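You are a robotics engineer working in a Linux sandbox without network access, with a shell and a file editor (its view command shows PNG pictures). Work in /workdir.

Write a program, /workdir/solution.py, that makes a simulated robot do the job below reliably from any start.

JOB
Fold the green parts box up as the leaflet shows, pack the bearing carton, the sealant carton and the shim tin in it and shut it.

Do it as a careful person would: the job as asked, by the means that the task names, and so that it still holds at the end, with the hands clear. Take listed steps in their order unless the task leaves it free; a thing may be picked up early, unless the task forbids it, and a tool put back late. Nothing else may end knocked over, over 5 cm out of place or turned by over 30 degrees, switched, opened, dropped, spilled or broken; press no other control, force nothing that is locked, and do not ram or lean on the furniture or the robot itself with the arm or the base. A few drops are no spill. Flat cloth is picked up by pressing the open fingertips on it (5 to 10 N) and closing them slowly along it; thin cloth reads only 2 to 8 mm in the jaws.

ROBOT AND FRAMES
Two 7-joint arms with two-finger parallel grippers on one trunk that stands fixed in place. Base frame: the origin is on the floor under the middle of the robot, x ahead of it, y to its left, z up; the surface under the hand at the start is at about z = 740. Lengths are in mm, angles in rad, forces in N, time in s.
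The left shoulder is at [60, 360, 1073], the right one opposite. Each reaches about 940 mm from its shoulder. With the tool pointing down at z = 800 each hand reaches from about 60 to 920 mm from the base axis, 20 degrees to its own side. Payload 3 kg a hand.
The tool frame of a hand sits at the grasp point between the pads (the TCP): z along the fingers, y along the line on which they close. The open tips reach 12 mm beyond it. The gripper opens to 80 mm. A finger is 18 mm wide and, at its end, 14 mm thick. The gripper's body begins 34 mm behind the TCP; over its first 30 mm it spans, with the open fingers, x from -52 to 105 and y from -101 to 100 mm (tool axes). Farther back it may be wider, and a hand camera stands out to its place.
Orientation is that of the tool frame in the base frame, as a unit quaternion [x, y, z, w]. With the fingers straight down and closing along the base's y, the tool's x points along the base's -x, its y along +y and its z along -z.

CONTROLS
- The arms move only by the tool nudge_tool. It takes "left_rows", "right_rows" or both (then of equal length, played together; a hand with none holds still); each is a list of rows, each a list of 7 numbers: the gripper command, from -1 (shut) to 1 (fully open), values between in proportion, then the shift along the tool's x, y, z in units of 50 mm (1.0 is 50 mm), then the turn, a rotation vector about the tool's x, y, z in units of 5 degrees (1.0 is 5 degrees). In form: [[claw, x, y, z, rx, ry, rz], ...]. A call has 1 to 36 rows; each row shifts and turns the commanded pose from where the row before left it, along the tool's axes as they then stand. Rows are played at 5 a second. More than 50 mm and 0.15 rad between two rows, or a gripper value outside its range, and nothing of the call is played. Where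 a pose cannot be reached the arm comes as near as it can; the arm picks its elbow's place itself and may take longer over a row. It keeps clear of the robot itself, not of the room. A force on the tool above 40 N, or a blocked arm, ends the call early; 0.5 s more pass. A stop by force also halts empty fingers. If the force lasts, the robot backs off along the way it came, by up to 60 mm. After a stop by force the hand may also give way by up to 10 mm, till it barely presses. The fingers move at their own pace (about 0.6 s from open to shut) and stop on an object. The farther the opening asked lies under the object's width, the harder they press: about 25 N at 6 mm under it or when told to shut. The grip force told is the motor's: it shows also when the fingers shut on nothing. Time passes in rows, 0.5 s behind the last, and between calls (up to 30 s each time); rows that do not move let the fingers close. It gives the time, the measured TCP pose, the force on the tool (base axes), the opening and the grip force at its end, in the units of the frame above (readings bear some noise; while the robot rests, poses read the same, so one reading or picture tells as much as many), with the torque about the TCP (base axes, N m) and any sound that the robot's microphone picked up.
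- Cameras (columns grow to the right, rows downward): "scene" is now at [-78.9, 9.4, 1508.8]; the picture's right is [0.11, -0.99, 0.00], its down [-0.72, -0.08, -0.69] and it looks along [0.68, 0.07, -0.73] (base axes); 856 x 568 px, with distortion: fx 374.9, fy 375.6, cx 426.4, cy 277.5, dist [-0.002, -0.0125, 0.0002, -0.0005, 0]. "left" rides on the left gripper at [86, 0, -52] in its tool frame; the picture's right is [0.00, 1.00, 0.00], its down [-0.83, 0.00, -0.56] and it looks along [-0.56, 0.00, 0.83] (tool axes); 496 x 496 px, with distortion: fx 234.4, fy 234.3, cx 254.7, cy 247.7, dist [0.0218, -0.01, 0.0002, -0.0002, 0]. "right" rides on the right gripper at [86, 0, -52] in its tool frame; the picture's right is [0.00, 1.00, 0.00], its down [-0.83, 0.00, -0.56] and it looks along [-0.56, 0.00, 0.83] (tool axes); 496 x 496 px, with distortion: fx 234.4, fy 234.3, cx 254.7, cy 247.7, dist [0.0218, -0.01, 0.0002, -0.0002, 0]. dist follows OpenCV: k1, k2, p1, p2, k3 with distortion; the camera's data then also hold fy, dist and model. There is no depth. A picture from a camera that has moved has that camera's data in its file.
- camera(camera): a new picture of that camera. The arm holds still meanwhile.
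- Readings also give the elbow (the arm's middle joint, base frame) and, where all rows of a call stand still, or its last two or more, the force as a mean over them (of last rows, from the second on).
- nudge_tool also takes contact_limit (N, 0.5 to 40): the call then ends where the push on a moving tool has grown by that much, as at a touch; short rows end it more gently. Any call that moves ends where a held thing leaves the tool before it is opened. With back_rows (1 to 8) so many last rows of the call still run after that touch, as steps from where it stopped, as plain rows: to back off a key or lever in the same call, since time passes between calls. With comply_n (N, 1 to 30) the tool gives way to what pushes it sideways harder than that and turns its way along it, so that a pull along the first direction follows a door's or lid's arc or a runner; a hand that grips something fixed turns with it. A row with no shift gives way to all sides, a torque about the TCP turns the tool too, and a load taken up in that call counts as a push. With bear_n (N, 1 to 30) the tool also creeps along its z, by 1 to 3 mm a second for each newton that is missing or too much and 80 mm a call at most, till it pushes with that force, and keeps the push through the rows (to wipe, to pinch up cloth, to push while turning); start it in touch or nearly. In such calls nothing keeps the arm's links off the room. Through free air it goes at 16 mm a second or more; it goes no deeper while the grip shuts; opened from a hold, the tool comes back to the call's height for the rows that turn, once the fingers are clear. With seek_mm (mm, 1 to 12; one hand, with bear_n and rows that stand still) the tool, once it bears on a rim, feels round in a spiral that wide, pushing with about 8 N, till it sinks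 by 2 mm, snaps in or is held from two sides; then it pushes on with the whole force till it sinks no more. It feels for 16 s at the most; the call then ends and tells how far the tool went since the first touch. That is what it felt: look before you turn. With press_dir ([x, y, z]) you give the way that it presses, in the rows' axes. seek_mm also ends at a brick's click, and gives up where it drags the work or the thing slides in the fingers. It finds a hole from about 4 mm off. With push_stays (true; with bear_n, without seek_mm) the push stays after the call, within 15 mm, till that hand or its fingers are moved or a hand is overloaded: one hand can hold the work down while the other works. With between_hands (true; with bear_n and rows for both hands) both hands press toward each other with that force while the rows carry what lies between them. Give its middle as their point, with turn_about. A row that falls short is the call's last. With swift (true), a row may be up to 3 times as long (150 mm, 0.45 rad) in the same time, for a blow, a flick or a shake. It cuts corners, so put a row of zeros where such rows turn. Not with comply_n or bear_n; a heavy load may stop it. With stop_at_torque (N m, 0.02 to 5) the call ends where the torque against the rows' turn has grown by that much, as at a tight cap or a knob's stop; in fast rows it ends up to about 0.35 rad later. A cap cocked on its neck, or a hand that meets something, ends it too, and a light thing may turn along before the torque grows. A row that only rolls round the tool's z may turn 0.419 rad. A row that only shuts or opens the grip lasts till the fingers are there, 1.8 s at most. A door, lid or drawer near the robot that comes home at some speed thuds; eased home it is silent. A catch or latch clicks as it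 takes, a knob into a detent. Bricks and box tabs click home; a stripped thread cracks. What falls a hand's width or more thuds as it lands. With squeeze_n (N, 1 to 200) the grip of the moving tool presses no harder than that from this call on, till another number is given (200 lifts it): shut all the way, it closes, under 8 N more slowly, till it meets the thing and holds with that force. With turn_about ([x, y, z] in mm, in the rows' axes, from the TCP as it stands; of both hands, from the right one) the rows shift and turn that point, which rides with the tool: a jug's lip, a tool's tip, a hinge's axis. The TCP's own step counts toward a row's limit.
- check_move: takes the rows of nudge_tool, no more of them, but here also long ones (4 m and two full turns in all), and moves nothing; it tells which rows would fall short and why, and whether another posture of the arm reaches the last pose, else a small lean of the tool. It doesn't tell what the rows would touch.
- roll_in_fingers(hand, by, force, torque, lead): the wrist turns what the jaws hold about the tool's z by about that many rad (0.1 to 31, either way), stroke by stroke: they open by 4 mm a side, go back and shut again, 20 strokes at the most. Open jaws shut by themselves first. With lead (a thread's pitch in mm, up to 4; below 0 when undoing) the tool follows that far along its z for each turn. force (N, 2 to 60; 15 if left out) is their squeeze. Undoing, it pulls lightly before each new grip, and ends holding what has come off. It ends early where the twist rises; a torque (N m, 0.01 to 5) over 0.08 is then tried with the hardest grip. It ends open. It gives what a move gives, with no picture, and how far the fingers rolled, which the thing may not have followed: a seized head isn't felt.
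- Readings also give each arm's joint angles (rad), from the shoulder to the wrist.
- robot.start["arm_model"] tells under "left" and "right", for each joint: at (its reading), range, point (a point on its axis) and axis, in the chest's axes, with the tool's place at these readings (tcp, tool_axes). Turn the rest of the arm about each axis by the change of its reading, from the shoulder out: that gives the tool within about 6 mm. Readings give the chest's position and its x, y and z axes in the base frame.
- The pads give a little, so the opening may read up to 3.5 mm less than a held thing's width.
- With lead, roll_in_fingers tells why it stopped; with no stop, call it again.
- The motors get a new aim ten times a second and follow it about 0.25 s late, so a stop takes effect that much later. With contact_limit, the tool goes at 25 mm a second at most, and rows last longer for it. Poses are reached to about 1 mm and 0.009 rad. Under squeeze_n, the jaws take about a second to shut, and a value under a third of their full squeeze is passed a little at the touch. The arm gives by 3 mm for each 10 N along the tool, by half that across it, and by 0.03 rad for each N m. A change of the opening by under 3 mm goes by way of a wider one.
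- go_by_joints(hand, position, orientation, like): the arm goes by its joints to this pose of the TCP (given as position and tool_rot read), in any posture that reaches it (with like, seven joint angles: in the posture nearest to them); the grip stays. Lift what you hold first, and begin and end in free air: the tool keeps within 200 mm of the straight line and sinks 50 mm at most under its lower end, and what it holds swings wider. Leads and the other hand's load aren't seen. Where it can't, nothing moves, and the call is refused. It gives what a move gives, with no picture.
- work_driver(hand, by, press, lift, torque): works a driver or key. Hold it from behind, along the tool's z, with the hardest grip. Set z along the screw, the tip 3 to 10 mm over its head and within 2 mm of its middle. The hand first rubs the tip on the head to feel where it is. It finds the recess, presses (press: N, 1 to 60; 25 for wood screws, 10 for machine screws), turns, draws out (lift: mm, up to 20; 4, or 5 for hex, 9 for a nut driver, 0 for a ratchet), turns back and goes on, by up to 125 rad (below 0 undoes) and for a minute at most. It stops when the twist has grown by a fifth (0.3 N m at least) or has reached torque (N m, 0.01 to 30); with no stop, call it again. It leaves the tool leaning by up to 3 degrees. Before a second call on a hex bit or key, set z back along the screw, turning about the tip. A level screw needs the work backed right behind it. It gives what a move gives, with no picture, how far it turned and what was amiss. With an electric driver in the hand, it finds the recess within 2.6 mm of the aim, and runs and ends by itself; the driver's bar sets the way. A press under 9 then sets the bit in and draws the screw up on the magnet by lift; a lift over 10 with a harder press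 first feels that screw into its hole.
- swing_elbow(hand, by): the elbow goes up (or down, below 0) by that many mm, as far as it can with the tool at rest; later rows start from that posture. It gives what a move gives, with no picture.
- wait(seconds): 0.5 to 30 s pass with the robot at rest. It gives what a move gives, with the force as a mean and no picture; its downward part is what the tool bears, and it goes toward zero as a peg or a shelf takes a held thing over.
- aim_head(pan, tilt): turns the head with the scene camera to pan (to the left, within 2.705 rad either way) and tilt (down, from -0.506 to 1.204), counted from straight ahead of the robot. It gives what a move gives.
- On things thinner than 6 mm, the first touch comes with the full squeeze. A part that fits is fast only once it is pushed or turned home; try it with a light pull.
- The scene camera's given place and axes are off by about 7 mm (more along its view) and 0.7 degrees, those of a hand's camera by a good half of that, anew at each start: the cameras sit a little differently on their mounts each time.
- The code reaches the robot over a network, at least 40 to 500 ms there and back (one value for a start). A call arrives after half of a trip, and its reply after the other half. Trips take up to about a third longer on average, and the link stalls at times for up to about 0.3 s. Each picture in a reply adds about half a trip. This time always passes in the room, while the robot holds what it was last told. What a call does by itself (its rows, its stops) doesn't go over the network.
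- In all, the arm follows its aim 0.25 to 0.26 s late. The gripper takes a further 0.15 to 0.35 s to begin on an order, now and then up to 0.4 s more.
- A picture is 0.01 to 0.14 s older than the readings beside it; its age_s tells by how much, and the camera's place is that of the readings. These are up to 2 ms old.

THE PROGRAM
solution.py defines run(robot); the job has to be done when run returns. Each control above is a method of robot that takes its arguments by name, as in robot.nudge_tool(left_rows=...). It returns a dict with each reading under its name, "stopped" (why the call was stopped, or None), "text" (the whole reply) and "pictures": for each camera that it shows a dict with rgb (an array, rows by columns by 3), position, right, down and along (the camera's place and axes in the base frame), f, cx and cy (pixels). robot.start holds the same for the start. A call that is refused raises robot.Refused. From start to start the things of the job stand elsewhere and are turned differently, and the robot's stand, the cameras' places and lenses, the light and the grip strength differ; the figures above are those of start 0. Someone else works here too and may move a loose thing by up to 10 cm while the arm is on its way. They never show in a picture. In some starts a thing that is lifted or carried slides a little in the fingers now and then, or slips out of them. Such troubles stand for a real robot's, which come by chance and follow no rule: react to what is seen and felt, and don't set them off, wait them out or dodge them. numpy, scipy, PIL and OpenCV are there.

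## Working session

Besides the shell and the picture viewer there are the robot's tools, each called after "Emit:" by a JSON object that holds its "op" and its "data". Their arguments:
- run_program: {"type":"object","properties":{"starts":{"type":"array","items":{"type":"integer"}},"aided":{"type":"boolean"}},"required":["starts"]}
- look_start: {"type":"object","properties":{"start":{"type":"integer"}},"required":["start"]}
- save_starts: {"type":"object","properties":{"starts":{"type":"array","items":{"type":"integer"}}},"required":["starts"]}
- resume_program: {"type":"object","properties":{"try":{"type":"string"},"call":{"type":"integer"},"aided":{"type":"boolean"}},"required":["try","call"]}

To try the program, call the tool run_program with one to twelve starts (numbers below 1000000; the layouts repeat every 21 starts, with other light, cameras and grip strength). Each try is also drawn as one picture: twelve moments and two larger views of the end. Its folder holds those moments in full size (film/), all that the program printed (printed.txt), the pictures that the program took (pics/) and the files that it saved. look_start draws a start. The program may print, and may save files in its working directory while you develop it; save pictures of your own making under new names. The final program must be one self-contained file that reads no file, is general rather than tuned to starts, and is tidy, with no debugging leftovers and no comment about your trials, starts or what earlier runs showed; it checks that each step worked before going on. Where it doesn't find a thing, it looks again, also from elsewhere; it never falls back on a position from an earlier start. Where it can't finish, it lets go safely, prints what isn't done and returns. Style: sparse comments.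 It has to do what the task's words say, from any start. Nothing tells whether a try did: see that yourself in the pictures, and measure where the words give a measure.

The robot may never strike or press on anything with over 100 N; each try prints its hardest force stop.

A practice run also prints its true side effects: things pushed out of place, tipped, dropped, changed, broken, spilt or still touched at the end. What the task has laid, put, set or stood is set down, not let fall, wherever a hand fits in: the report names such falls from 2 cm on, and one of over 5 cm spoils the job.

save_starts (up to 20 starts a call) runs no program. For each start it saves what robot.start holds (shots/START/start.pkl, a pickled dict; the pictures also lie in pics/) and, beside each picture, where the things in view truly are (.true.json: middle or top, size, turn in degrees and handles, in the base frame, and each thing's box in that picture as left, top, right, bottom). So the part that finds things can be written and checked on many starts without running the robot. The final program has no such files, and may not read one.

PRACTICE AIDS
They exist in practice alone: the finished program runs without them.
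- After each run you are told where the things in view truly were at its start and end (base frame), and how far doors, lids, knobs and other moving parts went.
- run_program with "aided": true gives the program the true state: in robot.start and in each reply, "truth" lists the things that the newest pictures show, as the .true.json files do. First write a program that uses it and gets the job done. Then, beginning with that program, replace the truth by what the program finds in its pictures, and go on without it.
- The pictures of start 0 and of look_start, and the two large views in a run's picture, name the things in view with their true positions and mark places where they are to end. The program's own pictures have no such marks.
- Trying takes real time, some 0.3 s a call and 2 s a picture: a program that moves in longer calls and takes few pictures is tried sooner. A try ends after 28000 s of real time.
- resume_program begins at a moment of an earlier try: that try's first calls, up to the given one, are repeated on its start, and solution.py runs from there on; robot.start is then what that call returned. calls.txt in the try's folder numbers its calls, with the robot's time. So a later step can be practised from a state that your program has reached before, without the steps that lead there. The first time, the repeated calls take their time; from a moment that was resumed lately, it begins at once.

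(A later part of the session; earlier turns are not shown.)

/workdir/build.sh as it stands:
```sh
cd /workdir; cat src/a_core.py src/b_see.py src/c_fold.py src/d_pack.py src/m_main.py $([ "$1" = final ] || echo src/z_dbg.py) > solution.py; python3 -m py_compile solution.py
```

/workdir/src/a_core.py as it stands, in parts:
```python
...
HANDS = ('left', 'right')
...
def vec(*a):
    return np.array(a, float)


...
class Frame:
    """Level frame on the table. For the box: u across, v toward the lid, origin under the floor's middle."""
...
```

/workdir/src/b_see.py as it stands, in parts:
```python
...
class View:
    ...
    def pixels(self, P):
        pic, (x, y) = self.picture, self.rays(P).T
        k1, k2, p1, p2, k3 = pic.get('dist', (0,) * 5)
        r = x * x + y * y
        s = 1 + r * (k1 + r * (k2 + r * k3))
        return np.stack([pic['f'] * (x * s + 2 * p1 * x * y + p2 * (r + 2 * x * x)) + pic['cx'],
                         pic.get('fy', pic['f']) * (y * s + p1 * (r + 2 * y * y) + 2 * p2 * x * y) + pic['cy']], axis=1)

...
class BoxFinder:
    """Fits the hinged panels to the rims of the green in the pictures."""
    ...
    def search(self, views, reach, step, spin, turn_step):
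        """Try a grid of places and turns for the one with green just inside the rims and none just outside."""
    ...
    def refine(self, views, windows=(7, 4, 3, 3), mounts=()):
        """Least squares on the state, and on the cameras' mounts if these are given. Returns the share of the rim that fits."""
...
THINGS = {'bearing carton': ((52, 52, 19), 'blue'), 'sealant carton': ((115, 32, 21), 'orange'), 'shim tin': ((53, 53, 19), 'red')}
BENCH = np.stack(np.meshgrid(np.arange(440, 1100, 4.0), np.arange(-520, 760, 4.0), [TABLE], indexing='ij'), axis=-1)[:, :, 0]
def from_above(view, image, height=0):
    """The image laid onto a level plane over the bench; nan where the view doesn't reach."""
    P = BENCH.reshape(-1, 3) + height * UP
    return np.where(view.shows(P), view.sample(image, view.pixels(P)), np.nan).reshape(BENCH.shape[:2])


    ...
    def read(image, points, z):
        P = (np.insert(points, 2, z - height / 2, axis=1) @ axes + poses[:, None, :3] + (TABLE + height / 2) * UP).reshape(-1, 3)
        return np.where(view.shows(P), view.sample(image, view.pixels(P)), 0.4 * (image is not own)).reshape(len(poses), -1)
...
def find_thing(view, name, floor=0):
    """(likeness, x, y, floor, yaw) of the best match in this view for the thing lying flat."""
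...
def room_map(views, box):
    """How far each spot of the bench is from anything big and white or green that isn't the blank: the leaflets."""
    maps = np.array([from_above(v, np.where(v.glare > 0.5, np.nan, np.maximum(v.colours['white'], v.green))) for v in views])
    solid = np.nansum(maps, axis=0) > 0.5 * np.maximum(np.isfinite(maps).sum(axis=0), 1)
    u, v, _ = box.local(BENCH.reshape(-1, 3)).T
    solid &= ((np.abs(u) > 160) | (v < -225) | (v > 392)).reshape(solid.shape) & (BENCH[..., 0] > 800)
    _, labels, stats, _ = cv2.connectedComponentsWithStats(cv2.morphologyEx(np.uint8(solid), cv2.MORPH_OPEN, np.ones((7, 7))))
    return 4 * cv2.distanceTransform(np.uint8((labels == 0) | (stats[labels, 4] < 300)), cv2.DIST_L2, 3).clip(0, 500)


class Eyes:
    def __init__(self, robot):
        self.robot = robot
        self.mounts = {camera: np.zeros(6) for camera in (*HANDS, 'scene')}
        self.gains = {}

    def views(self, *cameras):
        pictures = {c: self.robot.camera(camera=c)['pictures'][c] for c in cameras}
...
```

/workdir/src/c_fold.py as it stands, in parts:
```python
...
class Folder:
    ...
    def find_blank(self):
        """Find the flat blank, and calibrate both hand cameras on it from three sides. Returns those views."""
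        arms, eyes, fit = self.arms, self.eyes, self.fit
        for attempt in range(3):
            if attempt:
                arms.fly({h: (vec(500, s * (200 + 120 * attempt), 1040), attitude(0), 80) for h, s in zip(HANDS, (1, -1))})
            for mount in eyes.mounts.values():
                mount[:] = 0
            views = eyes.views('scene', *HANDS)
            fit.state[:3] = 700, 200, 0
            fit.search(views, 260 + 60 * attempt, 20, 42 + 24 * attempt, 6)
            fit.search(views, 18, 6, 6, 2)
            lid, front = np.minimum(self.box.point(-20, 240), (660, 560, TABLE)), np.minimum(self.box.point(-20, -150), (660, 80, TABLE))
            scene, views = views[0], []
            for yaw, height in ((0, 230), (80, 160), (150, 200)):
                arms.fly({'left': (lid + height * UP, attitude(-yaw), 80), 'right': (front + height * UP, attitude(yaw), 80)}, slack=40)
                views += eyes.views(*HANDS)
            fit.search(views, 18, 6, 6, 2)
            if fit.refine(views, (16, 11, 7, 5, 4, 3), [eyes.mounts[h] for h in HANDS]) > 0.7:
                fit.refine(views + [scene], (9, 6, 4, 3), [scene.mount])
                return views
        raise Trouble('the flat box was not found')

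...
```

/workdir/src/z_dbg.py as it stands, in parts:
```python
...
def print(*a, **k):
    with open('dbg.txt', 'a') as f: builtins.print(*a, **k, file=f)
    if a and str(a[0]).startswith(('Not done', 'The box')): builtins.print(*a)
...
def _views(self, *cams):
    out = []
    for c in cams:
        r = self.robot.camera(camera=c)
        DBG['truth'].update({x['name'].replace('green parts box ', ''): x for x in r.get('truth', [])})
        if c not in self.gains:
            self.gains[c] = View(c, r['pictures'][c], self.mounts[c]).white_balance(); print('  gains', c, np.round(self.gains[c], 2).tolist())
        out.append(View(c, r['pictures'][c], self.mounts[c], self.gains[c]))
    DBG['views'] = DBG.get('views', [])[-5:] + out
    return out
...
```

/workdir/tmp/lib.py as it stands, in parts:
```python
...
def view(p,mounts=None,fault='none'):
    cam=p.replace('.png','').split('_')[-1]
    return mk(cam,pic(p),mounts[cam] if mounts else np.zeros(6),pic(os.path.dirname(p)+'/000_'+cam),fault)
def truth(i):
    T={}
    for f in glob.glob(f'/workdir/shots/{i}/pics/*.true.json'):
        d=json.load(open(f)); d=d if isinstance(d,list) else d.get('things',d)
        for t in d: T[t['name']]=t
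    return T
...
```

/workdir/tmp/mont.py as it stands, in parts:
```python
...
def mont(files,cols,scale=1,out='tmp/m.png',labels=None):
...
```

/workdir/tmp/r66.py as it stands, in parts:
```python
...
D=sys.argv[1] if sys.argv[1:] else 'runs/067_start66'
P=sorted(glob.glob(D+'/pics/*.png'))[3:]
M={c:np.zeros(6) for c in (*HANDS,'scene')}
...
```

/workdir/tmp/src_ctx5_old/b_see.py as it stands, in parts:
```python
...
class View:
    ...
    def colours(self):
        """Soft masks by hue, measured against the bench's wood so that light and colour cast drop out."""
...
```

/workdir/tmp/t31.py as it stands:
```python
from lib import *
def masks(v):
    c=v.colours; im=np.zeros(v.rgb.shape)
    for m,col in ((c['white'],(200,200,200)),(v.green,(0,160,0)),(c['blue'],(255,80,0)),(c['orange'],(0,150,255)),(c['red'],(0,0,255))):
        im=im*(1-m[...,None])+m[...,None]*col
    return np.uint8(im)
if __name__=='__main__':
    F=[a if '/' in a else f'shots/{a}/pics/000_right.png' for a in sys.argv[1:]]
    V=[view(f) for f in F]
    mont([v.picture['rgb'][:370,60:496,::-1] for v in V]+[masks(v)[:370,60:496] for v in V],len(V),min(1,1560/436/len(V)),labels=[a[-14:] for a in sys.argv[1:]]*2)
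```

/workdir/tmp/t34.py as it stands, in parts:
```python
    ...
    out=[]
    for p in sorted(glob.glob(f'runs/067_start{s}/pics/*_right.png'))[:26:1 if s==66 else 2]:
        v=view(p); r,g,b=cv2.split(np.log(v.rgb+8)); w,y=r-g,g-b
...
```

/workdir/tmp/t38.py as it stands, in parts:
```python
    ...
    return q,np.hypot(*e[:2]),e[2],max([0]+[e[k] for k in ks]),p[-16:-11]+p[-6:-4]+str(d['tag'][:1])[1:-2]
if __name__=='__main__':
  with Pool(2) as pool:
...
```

```bash
cd /workdir; cat > tmp/t39.py <<'EOF'
from lib import *
from multiprocessing import Pool
def one(a):
    s,fault,cam=a; D=f'runs/067_start{s}'; T=truth(s%21); P=sorted(glob.glob(D+'/pics/*.png'))[3:]
    M={c:np.zeros(6) for c in (*HANDS,'scene')}
    V=[view(p,M,fault if p.split('_')[-1][0] in cam else 'none') for p in P[:9]]
    fit=BoxFinder(); fit.state[:3]=700,200,0
    fit.search(V[:3],260,20,42,6); fit.search(V[:3],18,6,6,2); vs=V[3:9]; fit.search(vs,18,6,6,2)
    q=fit.refine(vs,(16,11,7,5,4,3),[M[h] for h in HANDS]); b=T['green parts box']; s0=fit.state[:3].copy()
    def errs(): return [round(float(np.hypot(*(vec(*r[1:3])-T[n]['centre'][:2])))) if r[0]>0.6 else -1 for n in THINGS for r in [find_thing(V[0],n)]] if fault=='none' else []
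    e0=errs(); fit.refine(vs+V[:1],(9,6,4,3),[M['scene']])
    room=room_map(vs,Frame(*fit.state[:3]))
    return s,q,np.hypot(*(fit.state[:2]-b['centre'][:2])),np.abs(fit.state[:3]-s0).max(),e0,errs(),room,M
if __name__=='__main__':
  with Pool(2) as pool:
    R0=pool.map(one,[(s,'none','r') for s in range(65,77)])
    for r in R0: print(r[0],'q%.2f e%.1f d%.1f'%r[1:4],*r[4:6])
    mont([np.uint8(np.clip(r[6]*4,0,255))[::-1,::-1,None].repeat(3,2) for r in R0],6,0.8)
    for fc in sys.argv[1:]:
        R=pool.map(one,[(s,*fc.split(':')) for s in range(65,77,2)])
        print(fc,*['q%.2f e%.1f m%.1f r%+d/%d'%(r[1],r[2],max(np.abs((r[7][h]-r0[7][h])*[1,1,1,4,4,4]).max() for h in HANDS),((r[6]==0)&(r0[6]>20))[:140,50:260].sum(),((r0[6]==0)&(r[6]>20))[:140,50:260].sum()) for r,r0 in zip(R,R0[::2])],sep=' | ')
EOF
time python3 tmp/t39.py b24:r b24:l b24:s dark:l red:l red:s blur:l
```

```text
65 q0.97 e1.4 d0.0 [4, 5, 7] [2, 1, 2]
66 q0.93 e0.7 d0.0 [19, 15, 19] [5, 2, 1]
67 q0.97 e0.7 d0.0 [22, 31, 28] [6, 1, 3]
68 q0.97 e0.6 d0.0 [9, 5, 11] [5, 1, 2]
69 q0.97 e1.1 d0.0 [18, -1, 15] [6, -1, 3]
70 q0.97 e1.1 d0.0 [13, 9, 11] [7, 1, 3]
71 q0.99 e0.5 d0.0 [7, 9, 7] [6, 3, 2]
72 q0.98 e0.6 d0.0 [23, 15, 15] [9, 3, 3]
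73 q0.97 e0.9 d0.0 [7, 2, 2] [8, 1, 4]
74 q0.96 e2.2 d0.0 [5, 7, 6] [6, 2, 2]
75 q0.98 e1.3 d0.0 [34, -1, 35] [9, 3, 4]
76 q0.97 e0.5 d0.0 [13, 20, 13] [5, 1, 1]
b24:r | q0.97 e1.4 m1.5 r+135/122 | q0.95 e1.0 m2.1 r+0/106 | q0.94 e0.9 m0.8 r+0/156 | q0.98 e0.3 m1.2 r+0/305 | q0.77 e1.0 m2.5 r+0/0 | q0.74 e2.9 m1.6 r+0/131
b24:l | q0.97 e1.3 m0.3 r+0/528 | q0.94 e0.7 m2.1 r+0/467 | q0.96 e1.2 m0.9 r+0/0 | q0.99 e0.5 m0.5 r+0/475 | q0.71 e0.8 m1.4 r+0/0 | q0.84 e1.0 m2.4 r+82/254
b24:s | q0.97 e1.3 m0.0 r+0/0 | q0.97 e0.7 m0.0 r+0/0 | q0.97 e1.1 m0.0 r+0/0 | q0.99 e0.5 m0.0 r+0/0 | q0.97 e0.9 m0.0 r+0/0 | q0.98 e1.3 m0.0 r+0/0
dark:l | q0.97 e1.3 m0.1 r+0/371 | q0.96 e0.7 m0.1 r+0/0 | q0.96 e1.1 m0.1 r+0/0 | q0.98 e0.5 m0.2 r+0/0 | q0.97 e0.9 m0.1 r+0/0 | q0.98 e1.3 m0.1 r+0/0
red:l | q0.97 e1.3 m0.0 r+0/49 | q0.96 e0.8 m0.4 r+0/0 | q0.97 e1.1 m0.0 r+0/0 | q0.99 e0.5 m0.0 r+0/0 | q0.47 e0.5 m3.8 r+0/0 | q0.97 e1.2 m0.5 r+0/0
red:s | q0.97 e1.4 m0.0 r+0/0 | q0.97 e0.7 m0.0 r+0/0 | q0.97 e1.1 m0.0 r+0/0 | q0.99 e0.5 m0.0 r+0/0 | q0.97 e0.9 m0.0 r+0/0 | q0.98 e1.3 m0.0 r+0/0
blur:l | q0.93 e1.2 m0.2 r+0/22 | q0.92 e0.7 m0.2 r+0/0 | q0.91 e1.1 m0.2 r+0/0 | q0.91 e0.4 m0.3 r+0/0 | q0.94 e0.8 m0.1 r+0/0 | q0.94 e1.3 m0.1 r+0/0
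real	5m47.980s
user	11m21.780s
sys	0m1.577s
```

View /workdir/tmp/m.png

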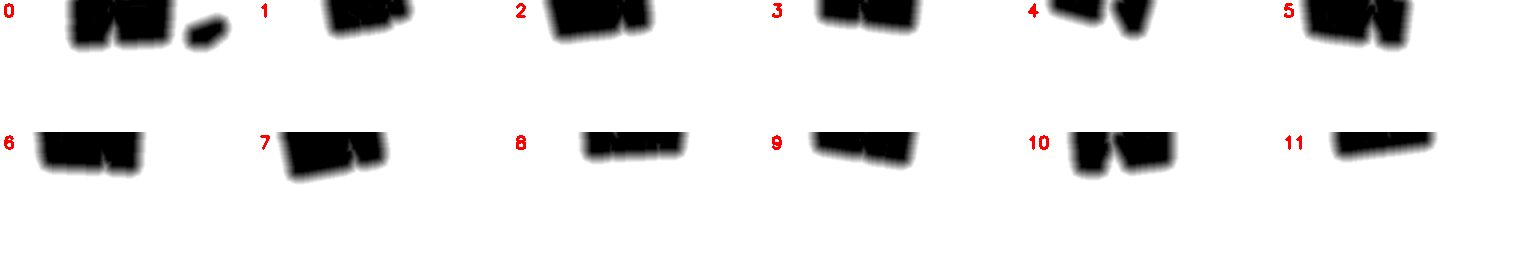

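```bash
cd /workdir; ls runs/067_start65/pics/*.png | head -12 | tr '\n' ' '; python3 tmp/t31.py $(ls runs/067_start65/pics/*.png | sed -n '7,10p;12p')
```

```text
runs/067_start65/pics/000_left.png runs/067_start65/pics/000_right.png runs/067_start65/pics/000_scene.png runs/067_start65/pics/001_scene.png runs/067_start65/pics/002_left.png runs/067_start65/pics/003_right.png runs/067_start65/pics/005_left.png runs/067_start65/pics/006_right.png runs/067_start65/pics/009_left.png runs/067_start65/pics/010_right.png runs/067_start65/pics/013_left.png runs/067_start65/pics/014_right.png 
```

View /workdir/tmp/m.png

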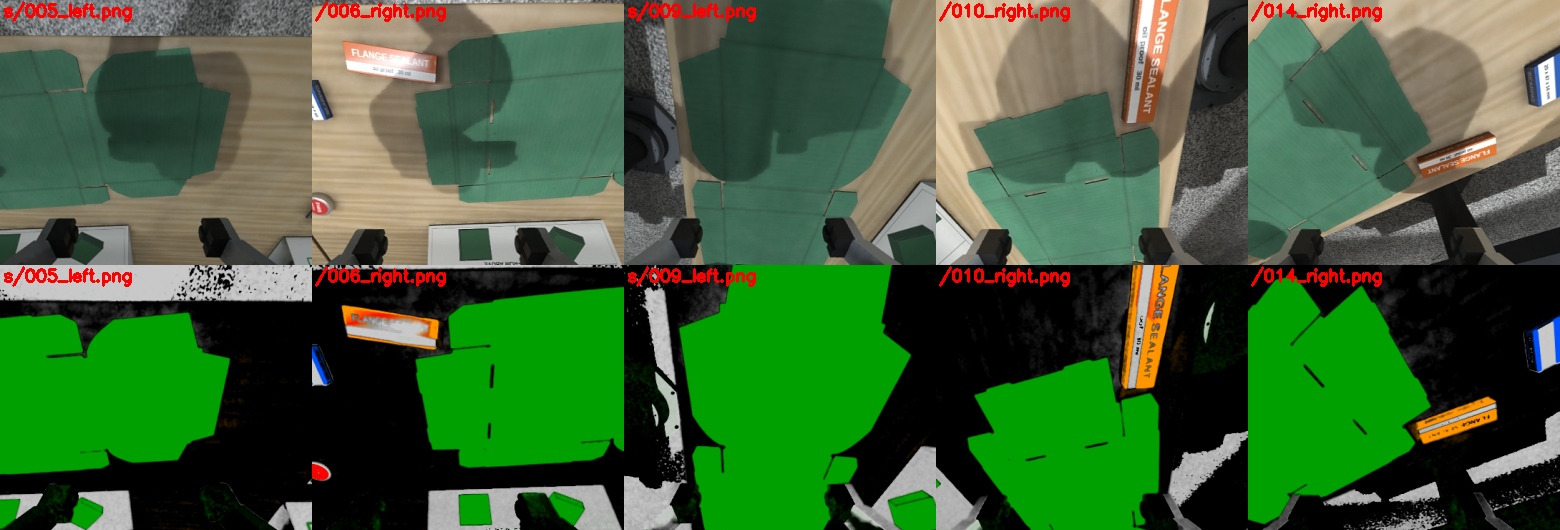

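```bash
cd /workdir; cat > tmp/t40.py <<'EOF'
from lib import *
D='runs/067_start65'; P=sorted(glob.glob(D+'/pics/*.png'))[6:12]; V=[view(p) for p in P]; b=truth(65%21)['green parts box']
room=room_map(V,Frame(*b['centre'][:2],b['yaw'])); m=(room==0)&(BENCH[...,1]<-150); print(m.sum(),m.any() and (BENCH[m].min(0),BENCH[m].max(0)))
if m.any():
  for p,v in zip(P,V):
    a=from_above(v,np.maximum(v.colours['white'],v.green))[m]; print(p[-13:],np.isfinite(a).mean(),np.nansum(a)/m.sum(),v.pixels(BENCH[m].mean(0)[None]))
EOF
python3 tmp/t40.py; SRC=bak/src_067/ python3 tmp/t40.py | head -1
```

```text
0 False
0 False
```

```bash
cd /workdir; python3 - <<'EOF'
s=open('src/b_see.py').read()
old="    return 4 * cv2.distanceTransform(np.uint8((labels == 0) | (stats[labels, 4] < 300)), cv2.DIST_L2, 3).clip(0, 500)"
assert old in s
s=s.replace(old,"""    # What stands upright hides the bench behind it.
    upright = (stats[:, 4] >= 300) & (stats[:, 1] + stats[:, 3] > len(BENCH) - 8)
    return 4 * cv2.distanceTransform(np.uint8((labels == 0) | ~upright[labels]), cv2.DIST_L2, 3).clip(0, 500)""")
open('src/b_see.py','w').write(s)
s=open('src/c_fold.py').read()
s=s.replace("""            for mount in eyes.mounts.values():
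                mount[:] = 0
""","""            eyes.reset()
""")
open('src/c_fold.py','w').write(s)
s=open('src/b_see.py').read()
s=s.replace("""        self.robot = robot
        self.mounts =""","""        self.robot = robot
        self.reset()

    def reset(self):
        self.mounts =""")
open('src/b_see.py','w').write(s)
EOF
sed -i "s/ if fault=='none' else \[\]/ if 0 else []/" tmp/t39.py; python3 tmp/t39.py >/dev/null; python3 tmp/mock.py 2>&1 | cut -c1-170; sh build.sh
```

```text
0 The box is folded, packed and shut.
    301 888 3s ['ra0', 'ra0', 'ri0', 'ra0', 'ra0', 'ri0'] []
1 The box is folded, packed and shut.
    289 862 3s ['ri0', 'ra0', 'ra0', 'ra0', 'ri0'] []
2 The box is folded, packed and shut.
    277 835 2s ['ra0', 'ra0', 'ra0', 'ri0'] []
3 The box is folded, packed and shut.
    289 866 3s ['ra0', 'ri35', 'ra0', 'ra0', 'ri0'] []
4 The box is folded, packed and shut.
    289 863 2s ['ra0', 'ra0', 'ra0', 'ra0', 'ri0'] []
5 The box is folded, packed and shut.
    301 896 3s ['ra0', 'ra0', 'ri40', 'ra0', 'ra0', 'ri0'] []
6 The box is folded, packed and shut.
    301 899 4s ['ra0', 'ra40', 'ri0', 'ra0', 'ra0', 'ri0'] []
7 The box is folded, packed and shut.
    301 891 2s ['ra0', 'ra0', 'ri0', 'ra0', 'ra0', 'ri0'] []
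8 The box is folded, packed and shut.
    302 899 3s ['ri0', 'ra0', 'ra0', 'ri0', 'ra5', 'ra0'] []
9 The box is folded, packed and shut.
    301 889 3s ['ra10', 'ra0', 'ri0', 'ra0', 'ra0', 'ri0'] []
10 The box is folded, packed and shut.
    289 859 5s ['ra0', 'ra28', 'ra0', 'ra0', 'ri0'] []
11 The box is folded, packed and shut.
    301 891 3s ['ra0', 'ra0', 'ri0', 'ra0', 'ra0', 'ri0'] []
12 The box is folded, packed and shut.
    301 887 2s ['ra0', 'ra0', 'ri0', 'ra0', 'ra0', 'ri0'] []
13 The box is folded, packed and shut.
    289 863 2s ['ri0', 'ra10', 'ra0', 'ra0', 'ri0'] []
14 The box is folded, packed and shut.
    289 861 3s ['ri0', 'ra0', 'ra0', 'ra0', 'ri0'] []
15 The box is folded, packed and shut.
    289 861 3s ['ra20', 'ra0', 'ra0', 'ra0', 'ri0'] []
16 The box is folded, packed and shut.
    302 896 3s ['ri20', 'ra0', 'ra0', 'ri0', 'ra5', 'ra0'] []
17 The box is folded, packed and shut.
    301 889 3s ['ra0', 'ra10', 'ri10', 'ra0', 'ra0', 'ri0'] []
18 The box is folded, packed and shut.
    301 898 5s ['ra0', 'ra40', 'ri10', 'ra0', 'ra0', 'ri0'] []
19 The box is folded, packed and shut.
    289 862 2s ['ra0', 'ri0', 'ra0', 'ra0', 'ri0'] []
```

View /workdir/tmp/m.png

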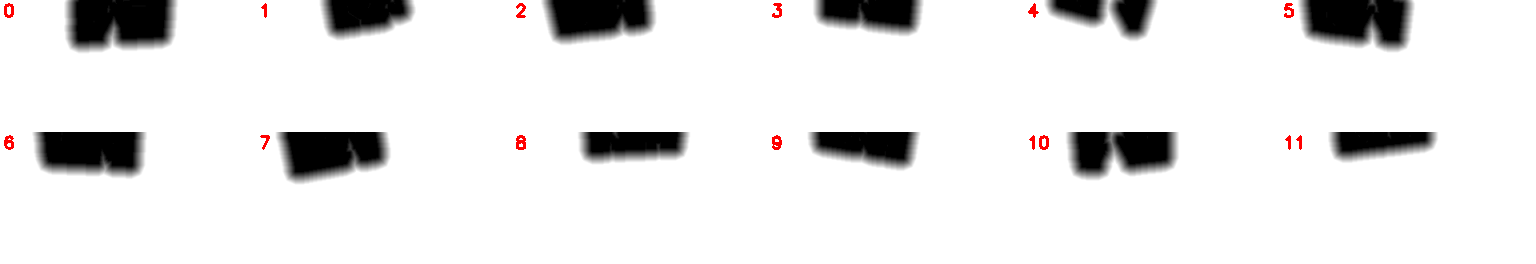

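```bash
cd /workdir; cp -r src bak/src_068
```

```text
(no output)
```

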